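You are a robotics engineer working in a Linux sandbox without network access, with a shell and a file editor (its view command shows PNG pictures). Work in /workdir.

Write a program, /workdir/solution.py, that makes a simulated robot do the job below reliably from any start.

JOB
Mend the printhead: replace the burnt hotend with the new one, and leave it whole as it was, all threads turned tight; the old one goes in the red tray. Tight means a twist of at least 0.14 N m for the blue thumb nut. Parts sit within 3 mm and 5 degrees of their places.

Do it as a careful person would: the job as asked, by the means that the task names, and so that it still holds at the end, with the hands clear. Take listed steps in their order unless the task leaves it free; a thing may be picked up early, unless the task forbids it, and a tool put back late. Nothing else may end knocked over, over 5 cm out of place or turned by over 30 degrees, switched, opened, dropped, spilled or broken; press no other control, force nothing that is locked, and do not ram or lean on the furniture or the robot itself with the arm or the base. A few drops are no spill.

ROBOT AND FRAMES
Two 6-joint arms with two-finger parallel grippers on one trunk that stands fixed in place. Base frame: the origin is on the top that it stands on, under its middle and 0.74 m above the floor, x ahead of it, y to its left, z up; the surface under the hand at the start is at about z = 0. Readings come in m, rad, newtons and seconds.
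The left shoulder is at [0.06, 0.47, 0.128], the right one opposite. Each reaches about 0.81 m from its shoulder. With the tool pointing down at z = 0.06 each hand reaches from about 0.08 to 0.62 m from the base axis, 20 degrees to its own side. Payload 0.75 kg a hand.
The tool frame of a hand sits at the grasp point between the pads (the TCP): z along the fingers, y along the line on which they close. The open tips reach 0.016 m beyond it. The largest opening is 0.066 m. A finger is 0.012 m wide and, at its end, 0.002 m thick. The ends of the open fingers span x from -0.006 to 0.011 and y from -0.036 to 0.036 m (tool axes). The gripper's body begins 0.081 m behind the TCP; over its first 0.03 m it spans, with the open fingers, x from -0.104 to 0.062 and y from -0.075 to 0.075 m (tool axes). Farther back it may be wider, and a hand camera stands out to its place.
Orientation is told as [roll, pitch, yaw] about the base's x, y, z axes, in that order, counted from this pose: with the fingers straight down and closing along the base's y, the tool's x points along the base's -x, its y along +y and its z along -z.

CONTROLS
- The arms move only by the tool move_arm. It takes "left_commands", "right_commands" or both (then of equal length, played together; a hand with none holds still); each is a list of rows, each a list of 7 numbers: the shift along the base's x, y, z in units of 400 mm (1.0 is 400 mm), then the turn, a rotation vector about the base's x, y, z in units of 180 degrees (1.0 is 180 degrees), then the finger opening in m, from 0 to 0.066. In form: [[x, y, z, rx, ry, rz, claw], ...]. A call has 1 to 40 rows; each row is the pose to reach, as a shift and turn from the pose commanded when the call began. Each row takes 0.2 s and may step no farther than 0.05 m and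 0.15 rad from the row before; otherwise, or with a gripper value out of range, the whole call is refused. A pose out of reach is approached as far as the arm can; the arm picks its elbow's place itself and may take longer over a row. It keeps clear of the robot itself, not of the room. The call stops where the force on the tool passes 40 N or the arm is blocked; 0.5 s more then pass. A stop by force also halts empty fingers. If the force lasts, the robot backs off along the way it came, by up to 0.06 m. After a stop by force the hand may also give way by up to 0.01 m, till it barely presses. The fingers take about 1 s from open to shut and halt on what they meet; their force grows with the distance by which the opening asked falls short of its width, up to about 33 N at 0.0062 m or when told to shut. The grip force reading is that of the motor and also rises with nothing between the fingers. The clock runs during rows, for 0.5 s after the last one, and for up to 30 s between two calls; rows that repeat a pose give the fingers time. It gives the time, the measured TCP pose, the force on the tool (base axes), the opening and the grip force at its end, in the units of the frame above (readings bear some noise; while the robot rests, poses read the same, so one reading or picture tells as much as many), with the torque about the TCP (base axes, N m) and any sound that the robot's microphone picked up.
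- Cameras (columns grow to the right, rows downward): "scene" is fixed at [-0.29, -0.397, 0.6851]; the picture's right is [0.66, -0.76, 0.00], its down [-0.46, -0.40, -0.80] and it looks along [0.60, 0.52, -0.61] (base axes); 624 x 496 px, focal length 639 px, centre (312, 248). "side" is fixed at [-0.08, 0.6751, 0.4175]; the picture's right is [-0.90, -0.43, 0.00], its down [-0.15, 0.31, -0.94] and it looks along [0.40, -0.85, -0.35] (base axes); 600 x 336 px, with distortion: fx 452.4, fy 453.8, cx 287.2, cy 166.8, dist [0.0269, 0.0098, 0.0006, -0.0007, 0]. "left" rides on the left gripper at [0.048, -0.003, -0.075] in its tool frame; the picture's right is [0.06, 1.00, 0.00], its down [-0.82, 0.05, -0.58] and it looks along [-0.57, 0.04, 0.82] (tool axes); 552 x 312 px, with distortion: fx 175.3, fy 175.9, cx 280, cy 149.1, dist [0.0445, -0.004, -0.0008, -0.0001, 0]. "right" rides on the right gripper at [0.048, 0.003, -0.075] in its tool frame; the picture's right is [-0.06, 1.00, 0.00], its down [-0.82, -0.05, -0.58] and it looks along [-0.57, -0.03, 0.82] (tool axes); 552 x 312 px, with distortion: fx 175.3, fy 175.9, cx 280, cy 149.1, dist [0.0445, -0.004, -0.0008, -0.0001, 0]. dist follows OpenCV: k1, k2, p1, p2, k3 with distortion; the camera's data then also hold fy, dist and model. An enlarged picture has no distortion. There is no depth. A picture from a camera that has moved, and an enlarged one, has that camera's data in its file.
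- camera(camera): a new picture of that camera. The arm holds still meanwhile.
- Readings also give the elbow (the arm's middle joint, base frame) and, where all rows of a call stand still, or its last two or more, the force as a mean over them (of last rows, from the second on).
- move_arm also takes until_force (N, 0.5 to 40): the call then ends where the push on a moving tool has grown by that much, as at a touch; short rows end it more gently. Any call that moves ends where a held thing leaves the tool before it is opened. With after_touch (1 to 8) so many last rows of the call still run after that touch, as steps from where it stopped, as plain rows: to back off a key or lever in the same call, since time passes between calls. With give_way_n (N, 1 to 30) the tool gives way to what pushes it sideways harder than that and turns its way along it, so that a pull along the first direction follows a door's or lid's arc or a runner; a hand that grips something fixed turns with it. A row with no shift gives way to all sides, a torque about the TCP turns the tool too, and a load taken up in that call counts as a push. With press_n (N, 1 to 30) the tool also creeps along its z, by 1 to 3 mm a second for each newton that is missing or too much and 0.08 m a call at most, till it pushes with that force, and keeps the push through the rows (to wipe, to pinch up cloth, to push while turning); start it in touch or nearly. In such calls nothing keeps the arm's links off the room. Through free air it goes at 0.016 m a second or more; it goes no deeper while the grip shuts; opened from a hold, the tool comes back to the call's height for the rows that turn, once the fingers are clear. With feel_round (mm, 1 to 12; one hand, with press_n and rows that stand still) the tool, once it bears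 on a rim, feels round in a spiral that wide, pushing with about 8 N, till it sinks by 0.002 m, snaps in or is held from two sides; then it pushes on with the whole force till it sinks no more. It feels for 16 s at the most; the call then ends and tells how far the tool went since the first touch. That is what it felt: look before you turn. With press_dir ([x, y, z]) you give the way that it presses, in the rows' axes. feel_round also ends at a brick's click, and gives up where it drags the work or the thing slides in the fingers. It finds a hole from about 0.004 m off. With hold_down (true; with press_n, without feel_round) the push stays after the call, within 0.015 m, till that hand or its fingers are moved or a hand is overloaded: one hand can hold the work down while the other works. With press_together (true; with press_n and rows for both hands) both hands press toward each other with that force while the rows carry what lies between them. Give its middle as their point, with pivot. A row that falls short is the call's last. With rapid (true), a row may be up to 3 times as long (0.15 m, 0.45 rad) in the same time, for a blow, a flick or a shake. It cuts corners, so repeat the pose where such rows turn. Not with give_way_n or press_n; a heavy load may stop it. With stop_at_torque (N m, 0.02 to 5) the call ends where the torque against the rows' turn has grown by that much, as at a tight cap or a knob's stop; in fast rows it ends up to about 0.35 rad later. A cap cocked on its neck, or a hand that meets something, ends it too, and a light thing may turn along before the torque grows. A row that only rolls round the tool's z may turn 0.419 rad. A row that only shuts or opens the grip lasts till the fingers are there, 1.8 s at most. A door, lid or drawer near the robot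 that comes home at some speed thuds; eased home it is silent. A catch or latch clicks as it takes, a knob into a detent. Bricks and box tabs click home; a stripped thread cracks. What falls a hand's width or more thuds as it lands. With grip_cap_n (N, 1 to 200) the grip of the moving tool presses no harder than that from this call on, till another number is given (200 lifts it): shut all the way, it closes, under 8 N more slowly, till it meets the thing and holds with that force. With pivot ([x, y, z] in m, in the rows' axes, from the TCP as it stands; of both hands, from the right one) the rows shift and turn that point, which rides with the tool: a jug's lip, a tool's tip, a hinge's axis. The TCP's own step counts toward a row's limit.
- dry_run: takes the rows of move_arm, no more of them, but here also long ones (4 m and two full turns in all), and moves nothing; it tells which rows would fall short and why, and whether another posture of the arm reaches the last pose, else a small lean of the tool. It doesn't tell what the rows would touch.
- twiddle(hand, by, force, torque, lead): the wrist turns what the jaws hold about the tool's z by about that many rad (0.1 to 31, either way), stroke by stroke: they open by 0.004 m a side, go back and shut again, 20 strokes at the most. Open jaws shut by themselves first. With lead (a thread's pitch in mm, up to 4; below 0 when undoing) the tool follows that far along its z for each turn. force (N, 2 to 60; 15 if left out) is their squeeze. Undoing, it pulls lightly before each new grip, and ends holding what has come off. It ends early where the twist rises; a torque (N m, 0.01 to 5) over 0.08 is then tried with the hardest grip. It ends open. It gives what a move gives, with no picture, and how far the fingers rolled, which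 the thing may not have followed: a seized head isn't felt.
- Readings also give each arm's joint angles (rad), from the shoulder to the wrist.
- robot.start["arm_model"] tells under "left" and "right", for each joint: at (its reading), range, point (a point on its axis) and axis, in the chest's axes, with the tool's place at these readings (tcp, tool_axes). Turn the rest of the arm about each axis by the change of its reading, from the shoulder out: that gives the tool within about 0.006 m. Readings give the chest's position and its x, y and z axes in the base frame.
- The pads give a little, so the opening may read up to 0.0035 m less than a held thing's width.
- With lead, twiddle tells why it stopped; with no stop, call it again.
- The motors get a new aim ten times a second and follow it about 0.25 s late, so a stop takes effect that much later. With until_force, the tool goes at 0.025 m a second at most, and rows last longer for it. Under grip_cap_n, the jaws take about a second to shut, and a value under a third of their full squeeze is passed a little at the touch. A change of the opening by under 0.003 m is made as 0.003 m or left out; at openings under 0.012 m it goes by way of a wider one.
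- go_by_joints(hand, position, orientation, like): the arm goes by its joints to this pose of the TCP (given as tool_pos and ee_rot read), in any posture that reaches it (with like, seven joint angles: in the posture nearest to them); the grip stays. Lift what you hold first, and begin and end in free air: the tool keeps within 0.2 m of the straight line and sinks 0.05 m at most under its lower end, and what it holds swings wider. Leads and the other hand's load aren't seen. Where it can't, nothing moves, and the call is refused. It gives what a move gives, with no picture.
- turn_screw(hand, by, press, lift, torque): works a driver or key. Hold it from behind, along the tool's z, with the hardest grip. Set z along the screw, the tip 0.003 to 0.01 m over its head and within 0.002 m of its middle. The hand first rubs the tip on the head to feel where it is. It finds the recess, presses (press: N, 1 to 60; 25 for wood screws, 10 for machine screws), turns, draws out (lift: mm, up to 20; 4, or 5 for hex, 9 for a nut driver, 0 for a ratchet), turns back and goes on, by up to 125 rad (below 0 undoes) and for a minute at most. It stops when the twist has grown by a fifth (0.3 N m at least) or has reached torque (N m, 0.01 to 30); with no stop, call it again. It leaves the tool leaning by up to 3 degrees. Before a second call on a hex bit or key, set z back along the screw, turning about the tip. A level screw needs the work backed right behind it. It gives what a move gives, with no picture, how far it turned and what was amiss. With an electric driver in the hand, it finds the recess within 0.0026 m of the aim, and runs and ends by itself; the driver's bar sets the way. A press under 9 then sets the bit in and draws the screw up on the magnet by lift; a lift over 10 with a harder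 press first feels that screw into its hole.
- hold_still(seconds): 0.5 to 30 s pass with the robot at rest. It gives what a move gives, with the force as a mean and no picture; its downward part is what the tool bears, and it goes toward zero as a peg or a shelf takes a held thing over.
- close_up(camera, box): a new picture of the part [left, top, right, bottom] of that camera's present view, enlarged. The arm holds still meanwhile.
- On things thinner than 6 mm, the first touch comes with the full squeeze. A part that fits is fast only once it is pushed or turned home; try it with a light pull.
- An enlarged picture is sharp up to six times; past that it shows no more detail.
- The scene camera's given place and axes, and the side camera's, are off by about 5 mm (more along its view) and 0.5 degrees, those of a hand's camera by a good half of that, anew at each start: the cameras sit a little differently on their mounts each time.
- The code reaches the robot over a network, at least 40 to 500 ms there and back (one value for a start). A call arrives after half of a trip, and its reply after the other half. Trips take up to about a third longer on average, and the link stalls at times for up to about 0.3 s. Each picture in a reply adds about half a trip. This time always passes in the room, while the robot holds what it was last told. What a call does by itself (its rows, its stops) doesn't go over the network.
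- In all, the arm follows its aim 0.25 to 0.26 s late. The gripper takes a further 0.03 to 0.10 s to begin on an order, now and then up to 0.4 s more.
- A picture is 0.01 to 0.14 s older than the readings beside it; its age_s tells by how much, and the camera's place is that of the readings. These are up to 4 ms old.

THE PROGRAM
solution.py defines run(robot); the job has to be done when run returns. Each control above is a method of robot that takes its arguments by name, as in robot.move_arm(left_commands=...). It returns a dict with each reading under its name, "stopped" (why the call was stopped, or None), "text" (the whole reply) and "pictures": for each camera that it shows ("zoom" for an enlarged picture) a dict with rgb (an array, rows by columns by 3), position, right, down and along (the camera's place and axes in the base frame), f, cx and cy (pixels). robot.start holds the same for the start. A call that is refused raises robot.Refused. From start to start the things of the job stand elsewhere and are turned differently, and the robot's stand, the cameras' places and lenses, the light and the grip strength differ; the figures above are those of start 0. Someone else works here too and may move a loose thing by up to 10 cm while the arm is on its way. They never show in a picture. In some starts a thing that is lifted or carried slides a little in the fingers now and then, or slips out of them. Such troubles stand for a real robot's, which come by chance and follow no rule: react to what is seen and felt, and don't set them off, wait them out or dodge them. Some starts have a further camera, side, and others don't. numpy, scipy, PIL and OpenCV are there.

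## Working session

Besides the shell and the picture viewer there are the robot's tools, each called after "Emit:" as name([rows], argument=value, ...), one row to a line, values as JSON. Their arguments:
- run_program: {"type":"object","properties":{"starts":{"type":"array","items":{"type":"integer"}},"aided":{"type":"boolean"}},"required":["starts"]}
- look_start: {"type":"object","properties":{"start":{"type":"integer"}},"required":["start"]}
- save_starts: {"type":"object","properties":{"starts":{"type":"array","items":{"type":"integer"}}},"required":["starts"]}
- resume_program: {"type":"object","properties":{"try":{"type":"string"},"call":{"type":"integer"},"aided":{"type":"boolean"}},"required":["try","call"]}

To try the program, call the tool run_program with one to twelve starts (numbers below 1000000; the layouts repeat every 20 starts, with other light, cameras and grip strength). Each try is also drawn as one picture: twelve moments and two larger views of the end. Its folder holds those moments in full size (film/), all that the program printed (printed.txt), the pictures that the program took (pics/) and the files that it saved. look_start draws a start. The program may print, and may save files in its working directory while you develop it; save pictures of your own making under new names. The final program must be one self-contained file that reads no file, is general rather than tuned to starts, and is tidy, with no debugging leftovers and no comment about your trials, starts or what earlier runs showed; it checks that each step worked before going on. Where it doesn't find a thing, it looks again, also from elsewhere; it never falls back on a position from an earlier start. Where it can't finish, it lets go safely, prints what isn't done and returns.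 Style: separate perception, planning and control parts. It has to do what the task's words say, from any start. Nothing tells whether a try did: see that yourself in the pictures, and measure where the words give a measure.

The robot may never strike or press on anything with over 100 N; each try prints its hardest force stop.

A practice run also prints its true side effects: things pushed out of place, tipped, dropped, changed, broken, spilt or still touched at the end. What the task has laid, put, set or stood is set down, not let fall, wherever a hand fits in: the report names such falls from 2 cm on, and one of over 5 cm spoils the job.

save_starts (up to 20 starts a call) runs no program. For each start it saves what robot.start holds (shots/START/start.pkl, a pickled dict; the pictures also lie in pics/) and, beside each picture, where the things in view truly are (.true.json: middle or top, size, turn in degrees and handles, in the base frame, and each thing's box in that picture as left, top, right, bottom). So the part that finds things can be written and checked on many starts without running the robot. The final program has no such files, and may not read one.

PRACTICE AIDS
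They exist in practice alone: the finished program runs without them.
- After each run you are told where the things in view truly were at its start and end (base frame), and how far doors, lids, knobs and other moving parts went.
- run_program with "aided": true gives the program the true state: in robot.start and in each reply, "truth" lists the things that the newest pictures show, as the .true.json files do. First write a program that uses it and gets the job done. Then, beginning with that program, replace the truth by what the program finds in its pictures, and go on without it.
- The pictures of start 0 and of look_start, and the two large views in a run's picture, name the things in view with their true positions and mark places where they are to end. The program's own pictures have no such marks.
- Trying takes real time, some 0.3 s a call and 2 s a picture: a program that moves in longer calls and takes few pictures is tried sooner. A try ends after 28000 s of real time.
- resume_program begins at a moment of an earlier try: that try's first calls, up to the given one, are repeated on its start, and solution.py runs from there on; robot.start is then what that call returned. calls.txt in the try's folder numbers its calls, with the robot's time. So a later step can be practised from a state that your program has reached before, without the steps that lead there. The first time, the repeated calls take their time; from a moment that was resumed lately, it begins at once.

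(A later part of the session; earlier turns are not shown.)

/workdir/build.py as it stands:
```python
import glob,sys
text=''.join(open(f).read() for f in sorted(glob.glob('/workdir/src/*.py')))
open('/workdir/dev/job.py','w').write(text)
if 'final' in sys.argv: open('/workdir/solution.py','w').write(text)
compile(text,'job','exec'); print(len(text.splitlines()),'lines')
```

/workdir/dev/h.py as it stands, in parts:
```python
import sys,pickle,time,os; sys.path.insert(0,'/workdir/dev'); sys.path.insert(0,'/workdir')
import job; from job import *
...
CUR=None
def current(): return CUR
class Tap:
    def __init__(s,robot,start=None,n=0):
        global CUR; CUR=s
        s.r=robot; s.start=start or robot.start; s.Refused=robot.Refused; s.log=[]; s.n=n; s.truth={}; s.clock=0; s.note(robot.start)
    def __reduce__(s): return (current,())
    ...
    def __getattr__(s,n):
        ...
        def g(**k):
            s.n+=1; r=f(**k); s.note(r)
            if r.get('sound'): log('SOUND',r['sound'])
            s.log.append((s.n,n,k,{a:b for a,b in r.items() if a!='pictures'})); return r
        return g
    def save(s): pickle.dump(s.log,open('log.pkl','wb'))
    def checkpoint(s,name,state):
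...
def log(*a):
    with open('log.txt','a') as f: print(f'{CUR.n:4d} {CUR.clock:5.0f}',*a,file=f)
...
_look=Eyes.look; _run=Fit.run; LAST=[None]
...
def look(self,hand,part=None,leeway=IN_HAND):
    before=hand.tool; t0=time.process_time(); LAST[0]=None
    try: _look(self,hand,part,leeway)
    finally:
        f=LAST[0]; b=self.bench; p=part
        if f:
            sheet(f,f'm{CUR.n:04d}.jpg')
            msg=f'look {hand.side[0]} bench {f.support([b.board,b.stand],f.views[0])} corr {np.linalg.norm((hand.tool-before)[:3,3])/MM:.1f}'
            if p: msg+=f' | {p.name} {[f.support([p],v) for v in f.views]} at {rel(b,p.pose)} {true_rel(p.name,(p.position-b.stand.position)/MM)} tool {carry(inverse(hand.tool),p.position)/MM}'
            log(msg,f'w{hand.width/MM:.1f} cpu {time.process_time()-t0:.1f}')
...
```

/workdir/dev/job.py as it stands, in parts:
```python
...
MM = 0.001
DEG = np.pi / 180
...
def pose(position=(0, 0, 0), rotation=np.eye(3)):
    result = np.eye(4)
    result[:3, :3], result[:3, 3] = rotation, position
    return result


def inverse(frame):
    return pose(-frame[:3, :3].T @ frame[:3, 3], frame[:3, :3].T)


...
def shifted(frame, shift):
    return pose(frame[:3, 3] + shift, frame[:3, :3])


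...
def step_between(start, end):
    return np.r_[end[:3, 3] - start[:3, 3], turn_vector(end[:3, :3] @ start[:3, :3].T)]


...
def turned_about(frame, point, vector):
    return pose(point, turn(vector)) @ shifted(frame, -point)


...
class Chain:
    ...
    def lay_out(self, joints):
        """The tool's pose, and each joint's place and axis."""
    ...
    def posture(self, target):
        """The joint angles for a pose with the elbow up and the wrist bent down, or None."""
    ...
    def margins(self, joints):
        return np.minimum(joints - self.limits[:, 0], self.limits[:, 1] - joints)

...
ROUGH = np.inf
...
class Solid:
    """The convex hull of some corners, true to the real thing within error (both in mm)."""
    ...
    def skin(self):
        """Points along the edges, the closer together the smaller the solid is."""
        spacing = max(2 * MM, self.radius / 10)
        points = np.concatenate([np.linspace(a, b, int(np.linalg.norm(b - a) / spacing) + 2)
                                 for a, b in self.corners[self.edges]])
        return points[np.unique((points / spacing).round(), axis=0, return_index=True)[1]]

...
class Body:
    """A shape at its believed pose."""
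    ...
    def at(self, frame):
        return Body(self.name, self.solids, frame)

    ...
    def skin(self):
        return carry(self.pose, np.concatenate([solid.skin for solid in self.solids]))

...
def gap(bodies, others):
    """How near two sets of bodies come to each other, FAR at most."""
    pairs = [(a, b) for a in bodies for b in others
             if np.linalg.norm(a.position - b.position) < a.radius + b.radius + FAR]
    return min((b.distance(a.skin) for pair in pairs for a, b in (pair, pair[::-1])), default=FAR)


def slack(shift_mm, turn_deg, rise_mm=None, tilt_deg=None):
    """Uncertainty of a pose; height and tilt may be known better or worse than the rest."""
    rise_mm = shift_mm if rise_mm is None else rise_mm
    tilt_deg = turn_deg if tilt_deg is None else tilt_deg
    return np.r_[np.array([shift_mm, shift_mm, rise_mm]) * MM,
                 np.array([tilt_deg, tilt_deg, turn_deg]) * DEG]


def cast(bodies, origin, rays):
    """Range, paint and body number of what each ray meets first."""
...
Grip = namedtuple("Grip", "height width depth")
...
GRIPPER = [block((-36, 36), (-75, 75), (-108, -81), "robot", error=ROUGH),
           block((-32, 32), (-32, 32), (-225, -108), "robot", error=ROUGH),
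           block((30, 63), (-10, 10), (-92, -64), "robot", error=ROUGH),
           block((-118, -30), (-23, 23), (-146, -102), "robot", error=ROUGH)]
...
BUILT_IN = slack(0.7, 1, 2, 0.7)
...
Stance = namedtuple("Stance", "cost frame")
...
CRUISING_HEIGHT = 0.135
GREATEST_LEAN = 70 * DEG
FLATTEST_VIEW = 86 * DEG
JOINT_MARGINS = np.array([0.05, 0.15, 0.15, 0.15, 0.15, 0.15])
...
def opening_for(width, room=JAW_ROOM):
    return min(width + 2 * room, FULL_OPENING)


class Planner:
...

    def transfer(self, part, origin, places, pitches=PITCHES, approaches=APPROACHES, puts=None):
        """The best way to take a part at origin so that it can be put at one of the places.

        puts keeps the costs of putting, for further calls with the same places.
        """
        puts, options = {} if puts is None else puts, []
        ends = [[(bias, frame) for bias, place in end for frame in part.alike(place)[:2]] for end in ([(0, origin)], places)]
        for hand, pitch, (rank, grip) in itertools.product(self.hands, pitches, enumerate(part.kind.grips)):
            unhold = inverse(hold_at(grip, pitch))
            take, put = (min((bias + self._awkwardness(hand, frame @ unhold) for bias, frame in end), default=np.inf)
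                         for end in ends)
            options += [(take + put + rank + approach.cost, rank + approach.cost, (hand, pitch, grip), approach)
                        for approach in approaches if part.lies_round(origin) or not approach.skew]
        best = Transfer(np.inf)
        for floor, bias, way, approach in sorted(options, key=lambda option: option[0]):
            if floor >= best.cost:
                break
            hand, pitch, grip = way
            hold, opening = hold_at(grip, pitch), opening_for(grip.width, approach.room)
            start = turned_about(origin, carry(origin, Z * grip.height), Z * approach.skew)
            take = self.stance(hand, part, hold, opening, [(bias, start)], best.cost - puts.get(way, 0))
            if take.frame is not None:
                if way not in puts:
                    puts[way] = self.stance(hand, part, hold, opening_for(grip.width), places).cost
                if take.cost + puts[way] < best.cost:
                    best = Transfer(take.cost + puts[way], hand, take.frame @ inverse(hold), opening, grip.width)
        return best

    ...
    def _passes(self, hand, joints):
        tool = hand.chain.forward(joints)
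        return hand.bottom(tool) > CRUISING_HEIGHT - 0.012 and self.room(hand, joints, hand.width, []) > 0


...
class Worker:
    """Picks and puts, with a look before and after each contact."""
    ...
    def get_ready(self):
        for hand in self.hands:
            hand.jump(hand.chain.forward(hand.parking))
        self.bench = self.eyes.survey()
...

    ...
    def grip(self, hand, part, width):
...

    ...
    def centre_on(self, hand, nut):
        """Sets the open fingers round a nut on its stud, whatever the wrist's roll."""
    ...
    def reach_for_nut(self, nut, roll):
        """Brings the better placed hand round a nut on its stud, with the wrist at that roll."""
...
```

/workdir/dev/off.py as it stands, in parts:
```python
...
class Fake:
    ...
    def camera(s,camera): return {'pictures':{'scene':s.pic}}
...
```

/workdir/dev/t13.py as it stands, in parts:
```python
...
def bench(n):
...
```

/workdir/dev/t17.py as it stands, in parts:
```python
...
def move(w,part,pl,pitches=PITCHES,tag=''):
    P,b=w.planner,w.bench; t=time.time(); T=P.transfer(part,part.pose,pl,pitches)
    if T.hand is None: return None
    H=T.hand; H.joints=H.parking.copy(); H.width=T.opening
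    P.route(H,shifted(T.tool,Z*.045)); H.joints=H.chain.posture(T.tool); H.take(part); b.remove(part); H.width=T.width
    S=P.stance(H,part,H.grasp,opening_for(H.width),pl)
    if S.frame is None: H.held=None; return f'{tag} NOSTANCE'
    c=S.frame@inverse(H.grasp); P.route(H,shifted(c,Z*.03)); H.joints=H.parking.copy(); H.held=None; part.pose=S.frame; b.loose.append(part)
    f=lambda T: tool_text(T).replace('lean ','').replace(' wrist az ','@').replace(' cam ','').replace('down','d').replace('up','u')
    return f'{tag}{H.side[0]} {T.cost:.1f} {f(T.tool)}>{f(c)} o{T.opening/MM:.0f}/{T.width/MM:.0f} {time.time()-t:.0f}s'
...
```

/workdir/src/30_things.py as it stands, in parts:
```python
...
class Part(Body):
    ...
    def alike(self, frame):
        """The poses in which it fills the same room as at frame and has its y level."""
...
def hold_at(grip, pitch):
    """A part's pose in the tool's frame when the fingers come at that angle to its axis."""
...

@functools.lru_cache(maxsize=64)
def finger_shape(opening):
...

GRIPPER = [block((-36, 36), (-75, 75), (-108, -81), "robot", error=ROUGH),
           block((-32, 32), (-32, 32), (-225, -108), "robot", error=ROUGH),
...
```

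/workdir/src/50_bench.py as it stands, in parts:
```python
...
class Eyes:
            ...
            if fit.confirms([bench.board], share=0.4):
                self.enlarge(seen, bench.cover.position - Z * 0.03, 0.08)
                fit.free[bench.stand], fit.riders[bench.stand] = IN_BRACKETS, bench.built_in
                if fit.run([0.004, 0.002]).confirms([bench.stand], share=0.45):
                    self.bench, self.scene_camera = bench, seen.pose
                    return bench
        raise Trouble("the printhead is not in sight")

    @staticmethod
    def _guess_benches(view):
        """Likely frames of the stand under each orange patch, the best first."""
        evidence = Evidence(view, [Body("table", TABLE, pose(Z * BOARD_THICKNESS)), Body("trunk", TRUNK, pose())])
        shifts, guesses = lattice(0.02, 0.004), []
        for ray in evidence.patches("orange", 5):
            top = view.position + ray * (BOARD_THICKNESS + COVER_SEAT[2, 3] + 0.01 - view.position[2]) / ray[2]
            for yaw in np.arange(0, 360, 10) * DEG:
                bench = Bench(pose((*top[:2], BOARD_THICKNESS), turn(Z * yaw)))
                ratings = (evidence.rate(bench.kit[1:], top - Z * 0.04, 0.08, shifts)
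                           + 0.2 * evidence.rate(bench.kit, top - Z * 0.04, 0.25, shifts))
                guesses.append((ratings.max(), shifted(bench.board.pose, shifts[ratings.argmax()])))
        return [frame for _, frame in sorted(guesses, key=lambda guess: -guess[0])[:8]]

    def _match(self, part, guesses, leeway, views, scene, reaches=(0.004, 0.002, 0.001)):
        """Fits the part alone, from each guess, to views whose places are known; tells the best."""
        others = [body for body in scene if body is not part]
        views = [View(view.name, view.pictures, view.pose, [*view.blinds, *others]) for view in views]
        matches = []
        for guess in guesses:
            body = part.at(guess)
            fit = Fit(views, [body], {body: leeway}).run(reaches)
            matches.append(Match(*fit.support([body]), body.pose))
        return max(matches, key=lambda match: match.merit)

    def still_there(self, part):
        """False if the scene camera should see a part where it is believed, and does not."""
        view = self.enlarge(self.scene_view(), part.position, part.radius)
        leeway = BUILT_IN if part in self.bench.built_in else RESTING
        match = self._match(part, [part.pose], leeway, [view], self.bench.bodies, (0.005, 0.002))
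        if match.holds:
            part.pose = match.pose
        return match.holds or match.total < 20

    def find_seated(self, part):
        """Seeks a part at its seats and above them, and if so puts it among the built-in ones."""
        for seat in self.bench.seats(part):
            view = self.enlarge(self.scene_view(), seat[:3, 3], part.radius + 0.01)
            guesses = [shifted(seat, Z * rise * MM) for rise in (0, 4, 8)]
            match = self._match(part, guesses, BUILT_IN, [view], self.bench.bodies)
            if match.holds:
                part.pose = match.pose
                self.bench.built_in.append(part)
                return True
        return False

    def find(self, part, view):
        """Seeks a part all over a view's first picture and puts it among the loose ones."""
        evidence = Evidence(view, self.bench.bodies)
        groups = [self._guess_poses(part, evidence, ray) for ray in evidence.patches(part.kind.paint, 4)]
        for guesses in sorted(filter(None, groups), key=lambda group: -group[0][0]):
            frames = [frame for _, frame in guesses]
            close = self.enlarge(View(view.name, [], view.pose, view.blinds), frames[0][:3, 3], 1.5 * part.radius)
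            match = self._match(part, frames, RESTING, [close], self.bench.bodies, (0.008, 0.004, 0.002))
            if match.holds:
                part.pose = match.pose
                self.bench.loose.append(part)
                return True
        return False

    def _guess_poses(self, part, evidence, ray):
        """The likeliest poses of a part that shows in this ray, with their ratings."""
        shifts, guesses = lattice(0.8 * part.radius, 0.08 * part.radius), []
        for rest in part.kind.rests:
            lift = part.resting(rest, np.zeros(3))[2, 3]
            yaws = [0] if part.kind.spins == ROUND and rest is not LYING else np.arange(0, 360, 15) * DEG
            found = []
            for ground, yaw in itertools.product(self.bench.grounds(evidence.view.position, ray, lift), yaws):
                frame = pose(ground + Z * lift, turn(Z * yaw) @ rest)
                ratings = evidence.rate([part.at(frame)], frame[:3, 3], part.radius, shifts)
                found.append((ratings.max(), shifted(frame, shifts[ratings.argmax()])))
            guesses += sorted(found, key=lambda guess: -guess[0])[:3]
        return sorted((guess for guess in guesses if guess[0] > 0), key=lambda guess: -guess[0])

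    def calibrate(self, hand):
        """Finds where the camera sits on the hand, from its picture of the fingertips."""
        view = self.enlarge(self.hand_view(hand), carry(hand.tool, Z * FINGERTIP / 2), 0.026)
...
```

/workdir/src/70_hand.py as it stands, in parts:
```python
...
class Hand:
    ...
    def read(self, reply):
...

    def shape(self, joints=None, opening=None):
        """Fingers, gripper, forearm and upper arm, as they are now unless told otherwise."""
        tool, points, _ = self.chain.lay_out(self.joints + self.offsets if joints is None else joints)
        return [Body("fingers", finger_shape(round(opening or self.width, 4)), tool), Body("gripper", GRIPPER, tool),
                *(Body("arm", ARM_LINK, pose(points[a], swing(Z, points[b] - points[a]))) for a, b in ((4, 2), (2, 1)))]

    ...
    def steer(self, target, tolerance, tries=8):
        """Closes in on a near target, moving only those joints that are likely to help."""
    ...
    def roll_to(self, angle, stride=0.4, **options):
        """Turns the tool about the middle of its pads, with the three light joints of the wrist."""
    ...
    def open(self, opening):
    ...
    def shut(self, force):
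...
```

View /workdir/view/a.png

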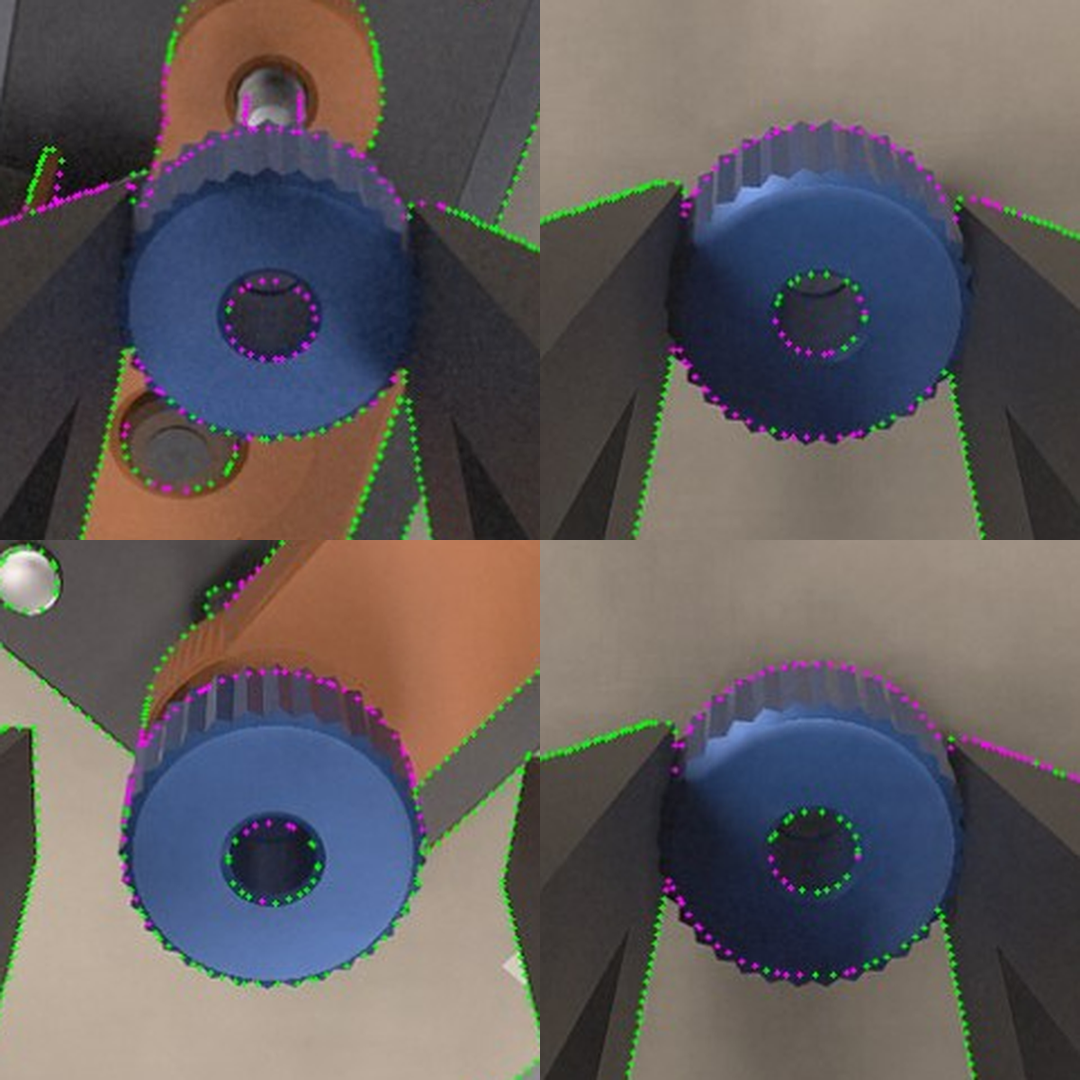

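```bash
cd /workdir
cat > dev/ed.py <<'EOF'
import os; os.chdir('/workdir')
import glob
def P(k): return glob.glob(f'/workdir/src/{k}*.py')[0] if k.isdigit() else k
def sub(k,a,b,n=1):
    path=P(k); s=open(path).read(); assert s.count(a)>=1,(path,a); open(path,'w').write(s.replace(a,b) if n==0 else s.replace(a,b,n))
def between(k,a,b,new):
    path=P(k); s=open(path).read(); i=s.index(a); j=s.index(b,i) if b else len(s); open(path,'w').write(s[:i]+new+s[j:])
EOF
python3 - <<'EOF'
import sys; sys.path.insert(0,'/workdir/dev')
from ed import *
between('30','@functools.lru_cache(maxsize=64)','GRIPPER = [','''@functools.lru_cache(maxsize=256)
def finger_shape(*openings):
    """The room that both fingers take at all the openings: the tapering ends exactly, the rest roughly."""
    tip, middle = ((-1.5, 8.55), (-0.1, 1.55), 16), ((-18.2, 17.35), (4.55, 22.6), -30)
    knuckle, root = ((-28, 27), (4.5, 26), -48), ((-28, 27), (4.5, 28), -82)
    return [Solid([(x, s * (opening / 2 / MM + y), z) for xs, ys, z in sections
                   for x in xs for y in ys for opening in openings], "robot", error)
            for s in BOTH for sections, error in (((tip, middle), 0.15), ((middle, knuckle, root), ROUGH))]


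''')
sub('70','''    def shape(self, joints=None, opening=None):''','''    def shape(self, joints=None, openings=()):''')
sub('70','''        return [Body("fingers", finger_shape(round(opening or self.width, 4)), tool), Body("gripper", GRIPPER, tool),''',
'''        fingers = finger_shape(*np.round(openings or [self.width], 4))
        return [Body("fingers", fingers, tool), Body("gripper", GRIPPER, tool),''')
between('60','    @staticmethod\n    def _awkwardness','    def transfer(','''    @staticmethod
    def _awkwardness(hand, tool, grace=0):
        """The cost of a lean and of a flat view from the hand's camera."""
        lean, view = np.arccos(np.clip([-tool[2, 2], -tool[2, :3] @ hand.mount[:3, 2]], -1, 1))
        if max(lean - GREATEST_LEAN, view - FLATTEST_VIEW) > grace * 10 * DEG:
            return np.inf
        return (lean / (45 * DEG)) ** 2 + 0.5 * (view / (45 * DEG)) ** 2

    @staticmethod
    def strain(hand, tool, grace=0):
        """The cost of a posture near the arm's limits, from the tool's pose up to the way out."""
        chain, cost = hand.chain, 0.0
        for rise in (0, max(CRUISING_HEIGHT + 0.04 - tool[2, 3], 0.05)):
            joints = chain.posture(shifted(tool, Z * rise))
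            if joints is None:
                return np.inf
            points = chain.lay_out(joints)[1]
            stretch = np.linalg.norm(points[4] - points[1]) / chain.span
            margin = (chain.margins(joints - hand.offsets) / JOINT_MARGINS).min()
            if stretch > 0.975 + 0.008 * grace or margin < 1 - 0.4 * grace or joints[4] < 0.35 - 0.07 * grace:
                return np.inf
            cost += (max(stretch - 0.8, 0) / 0.15) ** 2 + max(0.8 - joints[4], 0) + 0.2 * max(3 - margin, 0)
            cost += 0.02 * abs(joints[5])
        return cost

    def room(self, hand, joints, openings, ignored):
        """How much more room the arm has than it needs."""
        fingers, gripper, forearm, _ = hand.shape(joints, openings)
        things = [body for body in self.bench.bodies if body not in ignored]
        robot = [self.bench.trunk, *hand.partner.shape(hand.partner.parking)]
        return min(gap([fingers], things) - 1.5 * MM, gap([gripper, forearm], things) - 8 * MM,
                   gap([fingers, gripper, forearm], robot) - 22 * MM)

    def _hindrance(self, hand, part, frame, tool, openings, grace):
        """The cost of a tight spot, and of an arm that hides the part from the scene camera."""
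        joints = hand.chain.posture(tool)
        room = self.room(hand, joints, openings, [part])
        if room < -3 * MM * grace:
            return np.inf
        rays = part.at(frame).skin[::8] - self.scene_eye
        ranges = np.linalg.norm(rays, axis=1)
        hidden = cast(hand.shape(joints, openings[:1]), self.scene_eye, rays / ranges[:, None])[0] < ranges
        return 0.5 * max(1 - room / (8 * MM), 0) + max(-room / MM, 0) + 0.8 * hidden.mean()

    def stance(self, hand, part, hold, openings, places, ceiling=np.inf, grace=0):
        """The best of the places for a hand that holds the part so and moves between the openings.

        With a grace of 1, it may go a little nearer to all limits than a plan may.
        """
        options = []
        for bias, place in places:
            for frame in part.alike(place):
                tool = frame @ inverse(hold)
                options.append((bias + self._awkwardness(hand, tool, grace), frame, tool))
        best = Stance(ceiling, None)
        for cost, frame, tool in sorted(options, key=lambda option: option[0]):
            if cost >= best.cost:
                break
            cost += self.strain(hand, tool, grace)
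            if cost < best.cost:
                cost += self._hindrance(hand, part, frame, tool, openings, grace)
                best = min(best, Stance(cost, frame), key=lambda stance: stance.cost)
        return best if best.frame is not None else Stance(np.inf, None)

    def place_for_load(self, hand, places):
        """The best pose among the places for what a hand holds, or None."""
        return self.stance(hand, hand.held, hand.grasp, (hand.width, opening_for(hand.width)), places, grace=1).frame

''')
sub('60','''            hold, opening = hold_at(grip, pitch), opening_for(grip.width, approach.room)''','''            hold, shut, opening = hold_at(grip, pitch), grip.width - 2 * MM, opening_for(grip.width, approach.room)''')
sub('60','self.stance(hand, part, hold, opening, [(bias, start)]','self.stance(hand, part, hold, (shut, opening), [(bias, start)]')
sub('60','self.stance(hand, part, hold, opening_for(grip.width), places)','self.stance(hand, part, hold, (shut, opening_for(grip.width)), places)')
sub('60','self.room(hand, joints, hand.width, [])','self.room(hand, joints, (hand.width,), [])')
sub('dev/t17.py','P.stance(H,part,H.grasp,opening_for(H.width),pl)','Stance(0,P.place_for_load(H,pl))')
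sub('dev/h.py','''    before=hand.tool; t0=time.process_time(); LAST[0]=None
    try: _look(self,hand,part,leeway)
    finally:
''','''    before=hand.tool; t0=time.process_time(); LAST[0]=None; CUR.pics=[]
    for H in self.hands: H.reply={k:v for k,v in H.reply.items() if k not in ('pictures','arm_model')}
    blob=pickle.dumps((self.bench,self.hands,self.scene_camera,hand,part,leeway)) if 'runs' in os.getcwd() else None
    try: _look(self,hand,part,leeway)
    finally:
        if blob: os.makedirs('looks',exist_ok=True); pickle.dump((zlib.compress(blob),CUR.pics,CUR.lasttruth if 'lasttruth' in CUR.__dict__ else None),open(f'looks/{CUR.n:04d}.pkl','wb'))
''')
sub('dev/h.py','import sys,pickle,time,os;','import sys,pickle,time,os,zlib;')
sub('dev/h.py',"            if r.get('sound')","            s.pics=s.pics[-2:]+[{k:{**v,'rgb':cv2.imencode('.png',v['rgb'])[1]} for k,v in r['pictures'].items()}] if r.get('pictures') else s.pics\n            if r.get('sound')")
sub('dev/h.py',"s.log=[]; s.n=n;","s.log=[]; s.pics=[]; s.n=n;")
sub('dev/h.py',"    def save(s): pickle.dump(s.log,open('log.pkl','wb'))","    def save(s): pickle.dump(s.log,open('log.pkl','wb')); pickle.dump(s.start,open('start.pkl','wb'))")
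EOF
python3 build.py
cat > solution.py <<'EOF'
import sys; sys.path.insert(0,'/workdir/dev')
from h import *
def yaws(): return [t['yaw'] for t in current().lasttruth if 'nut' in t['name']]
def steps(H,a,b,d):
    out=[]
    for x in np.arange(a,b,d):
        H.roll_to(x); out.append(f'{H.torque[2]*100:.0f}/{(x-H.joints[5]*H.roll_sign)*1000:.0f}/{yaws()[K[0]]:.0f}')
    log(f'steps {a} {b}',' '.join(out),f'w {H.width/MM:.1f} g {H.reply[H.side+"_grasp_force"]}')
K=[0]
@guarded
def run(robot):
    robot=Tap(robot); w=Worker(robot); w.get_ready(); b,P=w.bench,w.planner
    nut=b.nuts[0]; K[0]=1; H=w.reach_for_nut(nut,0.0); w.centre_on(H,nut); w.eyes.look(H,nut,BUILT_IN); steps(H,0,0.5,0.1); steps(H,0.5,0,-0.1)
    H.shut(200); w.eyes.look(H,nut,BUILT_IN)
    steps(H,0,0.6,0.06); steps(H,0.6,-0.8,-0.06); w.eyes.look(H,nut,BUILT_IN)
    for k in range(2):
        H.open(0.034); H.roll_to(0); w.eyes.look(H,nut,BUILT_IN)
        tool=pose(nut.position)@inverse(hold_at(Grip(2*MM,20*MM,10*MM),0)); H.steer(turned_about(tool,nut.position,Z*step_between(tool,H.tool)[5]),slack(.7,1,.7))
        H.shut(200); w.eyes.look(H,nut,BUILT_IN); steps(H,0,-0.6,-0.05)
    steps(H,-0.6,0.2,0.06); H.open(0.034); H.roll_to(0); w.centre_on(H,nut)
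    r=robot.twiddle(hand=H.side,by=2.0,force=25,torque=0.2,lead=1.0); log(r['text'][-500:].replace('\n',' '),yaws()); log({k:v for k,v in r.items() if not k.startswith(('left','right','text','truth','pict','chest'))})
    r=robot.twiddle(hand=H.side,by=2.0,force=25,torque=0.3,lead=1.0); log(yaws(),{k:v for k,v in r.items() if not k.startswith(('left','right','text','truth','pict','chest'))})
EOF
```

```text
1665 lines
```

Emit:
run_program(starts=[0,21], aided=true)

```text
start 0: the program ran to its end; ended at 250 s after 147 calls; force stops 0; side effects: none; picture: runs/025_start0/film.png
truly, at the start (base frame, m): new hotend middle [0.201, 0.133, 0.023], turned 171.0 degrees; orange fan cover middle [0.285, 0.02, 0.087], turned -90.0 degrees; blue thumb nut middle [0.285, 0.058, 0.108], turned -90.0 degrees; blue thumb nut middle [0.285, -0.018, 0.108], turned -90.0 degrees; burnt hotend middle [0.285, 0.02, 0.074], turned -90.0 degrees; head scrap top [0.27, -0.185, 0.016], turned -90.0 degrees; red tray middle [0.27, -0.185, 0.024], turned -90.0 degrees; printhead middle [0.285, 0.02, 0.06], turned -90.0 degrees; printhead kit board middle [0.3, 0.02, 0.019], turned -90.0 degrees; leaflet middle [0.583, -0.059, 0.133], turned -101.0 degrees; blue cloth middle [0.314, 0.465, 0.023], its own corners [[0.237, 0.489, 0.001], [0.244, 0.376, 0.007], [0.391, 0.499, 0.001], [0.298, 0.526, 0.018]], 21% lying open
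truly, at the end (base frame, m): new hotend middle [0.205, 0.133, 0.023], turned 171.0 degrees; orange fan cover middle [0.285, 0.02, 0.087], turned -90.0 degrees; blue thumb nut middle [0.285, 0.058, 0.108], turned -90.0 degrees; blue thumb nut middle [0.285, -0.018, 0.108], turned -107.0 degrees; burnt hotend middle [0.285, 0.02, 0.074], turned -90.0 degrees; head scrap top [0.27, -0.185, 0.016], turned -90.0 degrees; printhead middle [0.285, 0.02, 0.06], turned -90.0 degrees; printhead kit board middle [0.3, 0.02, 0.019], turned -90.0 degrees; red tray middle [0.27, -0.185, 0.024], turned -90.0 degrees; blue cloth middle [0.314, 0.465, 0.023], its own corners [[0.237, 0.489, 0.001], [0.244, 0.376, 0.007], [0.391, 0.499, 0.001], [0.298, 0.526, 0.018]], 21% lying open; leaflet middle [0.583, -0.059, 0.133], turned -101.0 degrees

start 21: the program ran to its end; ended at 59 s after 78 calls; force stops 0; side effects: head nut1 is still touched; picture: runs/025_start21/film.png
truly, at the start (base frame, m): new hotend middle [0.272, -0.044, 0.023], turned 119.0 degrees; orange fan cover middle [0.285, 0.07, 0.087], turned -90.0 degrees; blue thumb nut middle [0.285, 0.108, 0.108], turned -90.0 degrees; blue thumb nut middle [0.285, 0.032, 0.108], turned -90.0 degrees; burnt hotend middle [0.285, 0.07, 0.074], turned -90.0 degrees; head scrap top [0.27, -0.135, 0.016], turned -90.0 degrees; red tray middle [0.27, -0.135, 0.024], turned -90.0 degrees; printhead middle [0.285, 0.07, 0.06], turned -90.0 degrees; printhead kit board middle [0.3, 0.07, 0.019], turned -90.0 degrees; leaflet middle [0.596, -0.014, 0.133], turned -87.0 degrees; blue cloth middle [0.314, 0.515, 0.023], its own corners [[0.237, 0.539, 0.001], [0.244, 0.426, 0.007], [0.391, 0.549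, 0.001], [0.298, 0.576, 0.018]], 21% lying open
truly, at the end (base frame, m): new hotend middle [0.27, -0.041, 0.023], turned 119.0 degrees; orange fan cover middle [0.285, 0.07, 0.087], turned -90.0 degrees; blue thumb nut middle [0.285, 0.108, 0.108], turned -90.0 degrees; blue thumb nut middle [0.285, 0.032, 0.108], turned -104.0 degrees; burnt hotend middle [0.285, 0.07, 0.074], turned -90.0 degrees; head scrap top [0.27, -0.135, 0.016], turned -90.0 degrees; printhead middle [0.285, 0.07, 0.06], turned -90.0 degrees; printhead kit board middle [0.3, 0.07, 0.019], turned -90.0 degrees; red tray middle [0.27, -0.135, 0.024], turned -90.0 degrees; leaflet middle [0.596, -0.014, 0.133], turned -87.0 degrees
^^^^^^
  File "/workdir/dev/h.py", line 64, in look
    try: _look(self,hand,part,leeway)
         ~~~~~^^^^^^^^^^^^^^^^^^^^^^^
  File "/workdir/dev/job.py", line 1035, in look
    raise Trouble(f"the {part.name} is not where it was expected")
job.Trouble: the thumb nut is not where it was expected
```

```bash
cd /workdir; for r in 0 21; do sed -E 's/ +/ /g; s/\[ /[/g; s/bench.*\| thumb nut//; s/ z\[[^]]*\]//' runs/025_start$r/log.txt | tail -n +5 | cut -c1-520; done
```

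```text
 11 14 look r bench (85, 110) corr 15.2 w45.1 cpu 0.4
 15 18 look r  [(81, 118), (63, 74)] at [-0. -37.9 96.6] T[0 -38 96] y-90 t0 tool [-2.5 1.3 59.8] w33.9 cpu 0.6
 19 22 look r  [(79, 127), (65, 74)] at [-0.1 -38.1 96.6] T[0 -38 96] y-90 t0 tool [4.5 1.4 22.7] w33.9 cpu 0.4
 24 26 look r  [(72, 127), (53, 62)] at [-0.1 -38.3 96.8] T[0 -38 96] y-90 t0 tool [2.7 1.1 13.7] w33.9 cpu 0.4
 29 29 look r  [(71, 128), (54, 65)] at [-0.2 -38.4 96.9] T[0 -38 96] y-90 t0 tool [2.7 0.8 12.9] w33.9 cpu 0.4
 34 35 steps 0 0.5 -6/7/-90 -8/9/-90 -5/5/-90 -10/7/-90 -8/9/-90 w 33.9 g 0.1
 39 40 steps 0.5 0 -11/6/-90 7/-7/-90 10/-12/-90 7/-11/-90 7/-13/-90 w 33.9 g 0.1
 43 41 look r  [(38, 89), (29, 31)] at [-0.2 -38.3 96.6] T[0 -38 96] y-90 t0 tool [2.6 0. 12.2] w19.3 cpu 0.4
 53 52 steps 0 0.6 25/-16/-95 -20/13/-94 -12/5/-90 -16/11/-87 -13/6/-83 -11/7/-80 -11/11/-77 -10/12/-73 -11/12/-70 -12/9/-67 w 19.3 g 32.3
 77 74 steps 0.6 -0.8 -11/15/-63 10/-6/-66 13/-5/-69 12/-4/-73 18/-12/-76 13/-9/-79 16/-11/-83 19/-14/-86 17/-13/-89 21/-17/-93 30/-17/-96 31/-16/-99 35/-19/-102 30/-16/-103 29/-17/-103 29/-17/-104 27/-20/-104 27/-17/-104 32/-21/-104 26/-20/-104 25/-12/-105 34/-21/-105 32/-18/-105 34/-19/-105 w 19.0 g 33.3
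 80 74 look r  [(47, 93), (33, 48)] at [-0. -38.1 96.6] T[0 -38 96] y-106 t0 tool [0.1 -0.1 12.4] w19.0 cpu 0.4
 85 78 look r  [(70, 129), (65, 74)] at [-0.1 -38.2 96.6] T[0 -38 96] y-106 t0 tool [1.9 -0.7 13.8] w34.2 cpu 0.4
 92 84 look r  [(38, 90), (33, 36)] at [-0.2 -38.2 96.5] T[0 -38 96] y-106 t0 tool [2.5 0. 12.1] w19.3 cpu 0.4
 104 97 steps 0 -0.6 -10/12/-106 28/-17/-106 28/-16/-106 34/-16/-106 32/-17/-106 38/-14/-107 30/-14/-107 23/-17/-107 27/-16/-107 27/-17/-108 25/-18/-108 26/-11/-108 w 19.3 g 33.0
 109 99 look r  [(69, 133), (59, 66)] at [-0.1 -38.3 96.7] T[0 -38 96] y-108 t0 tool [2.6 0.2 11.7] w34.2 cpu 0.4
 113 102 look r  [(37, 89), (31, 36)] at [-0.1 -38.2 96.5] T[0 -38 96] y-108 t0 tool [3. 0. 11.8] w19.3 cpu 0.5
 125 114 steps 0 -0.6 -3/-0/-108 38/-15/-108 34/-16/-108 31/-16/-109 33/-18/-109 32/-18/-109 33/-17/-109 27/-17/-110 28/-11/-110 26/-12/-110 28/-17/-110 27/-11/-110 w 19.3 g 32.7
 139 128 steps -0.6 0.2 26/-15/-110 -30/10/-110 -34/16/-110 -31/11/-110 -32/12/-109 -27/12/-109 -26/10/-108 -25/10/-108 -29/11/-108 -26/12/-108 -22/16/-107 -25/9/-107 -31/10/-107 -33/16/-106 w 19.3 g 32.5
 144 130 look r  [(69, 129), (54, 61)] at [-0.1 -38.3 96.7] T[0 -38 96] y-106 t0 tool [2.1 0.8 12.3] w34.2 cpu 0.4
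 146 176 0.1216] right_ee_rot: [0.03, -0.044, -0.401] right_wrist_force: [1.0, 2.1, 0.9] right_mean force: [1.06, 2.09, 0.58] right_torque: [-0.02, 0.06, 0.03] right_width: 0.0658 right_grasp_force: 0.2 right_joint angles: [1.127, 0.55, 0.0, 1.127, -0.042, 1.433, 1.531] right_elbow: [0.1491, -0.2831, 0.3529] chest position: [0.0003, -0.0001, 0.128] chest axes: [[1.0, 0.0, 0.0], [0.0, 1.0, 0.0], [0.0, 0.0, 1.0]] fingers rolled: 0.576 strokes: 2 stopped: the twist at the wrist rose to the torque asked for [-90.0, -10
 146 176 {'stopped': 'the twist at the wrist rose to the torque asked for', 'clock': 176.4, 'fingers rolled': 0.576, 'strokes': 2}
 147 249 [-90.0, -107.0] {'stopped': None, 'clock': 249.4, 'fingers rolled': 0.471, 'strokes': 3}
 11 11 look l bench (127, 154) corr 8.8 w44.9 cpu 0.3
 15 15 look l  [(81, 119), (57, 81)] at [0. -38.3 96.6] T[0 -38 96] y-90 t0 tool [0.5 4.4 60.5] w34.0 cpu 0.6
 19 18 look l  [(89, 134), (47, 82)] at [0. -38.3 96.5] T[0 -38 96] y-90 t0 tool [2.5 1.3 20.1] w34.0 cpu 0.4
 24 21 look l  [(86, 136), (42, 83)] at [0. -38.3 96.6] T[0 -38 96] y-90 t0 tool [2.5 0.5 13.7] w34.0 cpu 0.4
 27 21 look l  [(91, 134), (45, 83)] at [0. -38.3 96.6] T[0 -38 96] y-90 t0 tool [2.5 0.5 13.6] w34.0 cpu 0.4
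 32 26 steps 0 0.5 5/-0/-90 -5/6/-90 -5/6/-90 -4/10/-90 -5/7/-90 w 34.0 g 0.1
 37 30 steps 0.5 0 -3/6/-90 2/-3/-90 5/-7/-90 6/-6/-90 8/-3/-90 w 34.0 g 0.0
 41 31 look l  [(54, 93), (27, 54)] at [0.1 -38.2 96.6] T[0 -38 96] y-90 t0 tool [0.7 0. 10.8] w19.3 cpu 0.4
 51 40 steps 0 0.6 23/-10/-95 -17/9/-93 -15/10/-90 -17/9/-86 -13/10/-83 -12/9/-80 -11/6/-76 -10/8/-73 -10/9/-69 -8/8/-66 w 19.3 g 32.9
 75 59 steps 0.6 -0.8 -10/3/-62 9/-12/-65 5/-7/-68 7/-8/-72 9/-5/-76 12/-11/-79 14/-6/-82 14/-8/-86 17/-9/-89 19/-10/-92 25/-10/-95 24/-16/-98 25/-14/-100 30/-16/-101 29/-13/-102 30/-10/-103 30/-14/-103 20/-10/-103 22/-14/-103 27/-9/-104 21/-12/-104 21/-11/-104 26/-15/-104 30/-16/-104 w 19.3 g 32.5
 78 59 TROUBLE the thumb nut is not where it was expected
 78 59 look l  [(29, 93), (1, 14)] at [0.1 -38.2 96.6] T[0 -38 96] y-104 t0 tool [2.5 0.2 10.4] w19.3 cpu 0.4
 78 59 Traceback (most recent call last):
 File "/workdir/dev/h.py", line 98, in run
 try: main(robot)
 ~~~~^^^^^^^
 File "solution.py", line 15, in run
 steps(H,0,0.6,0.06); steps(H,0.6,-0.8,-0.06); w.eyes.look(H,nut,BUILT_IN)
 ~~~~~~~~~~~^^^^^^^^^^^^^^^^
 File "/workdir/dev/h.py", line 64, in look
 try: _look(self,hand,part,leeway)
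 ~~~~~^^^^^^^^^^^^^^^^^^^^^^^
 File "/workdir/dev/job.py", line 1035, in look
 raise Trouble(f"the {part.name} is not where it was expected")
job.Trouble: the thumb nut is not where it was expected
```

```bash
cd /workdir; ls; wc -l src/*
```

```text
build.py
dev
mont.py
pics
runs
shots
solution.py
src
src_old1
start0
view
  169 src/10_geometry.py
  152 src/20_solids.py
  140 src/30_things.py
  328 src/40_fitting.py
  252 src/50_bench.py
  194 src/60_plan.py
  166 src/70_hand.py
  264 src/80_work.py
 1665 total
```

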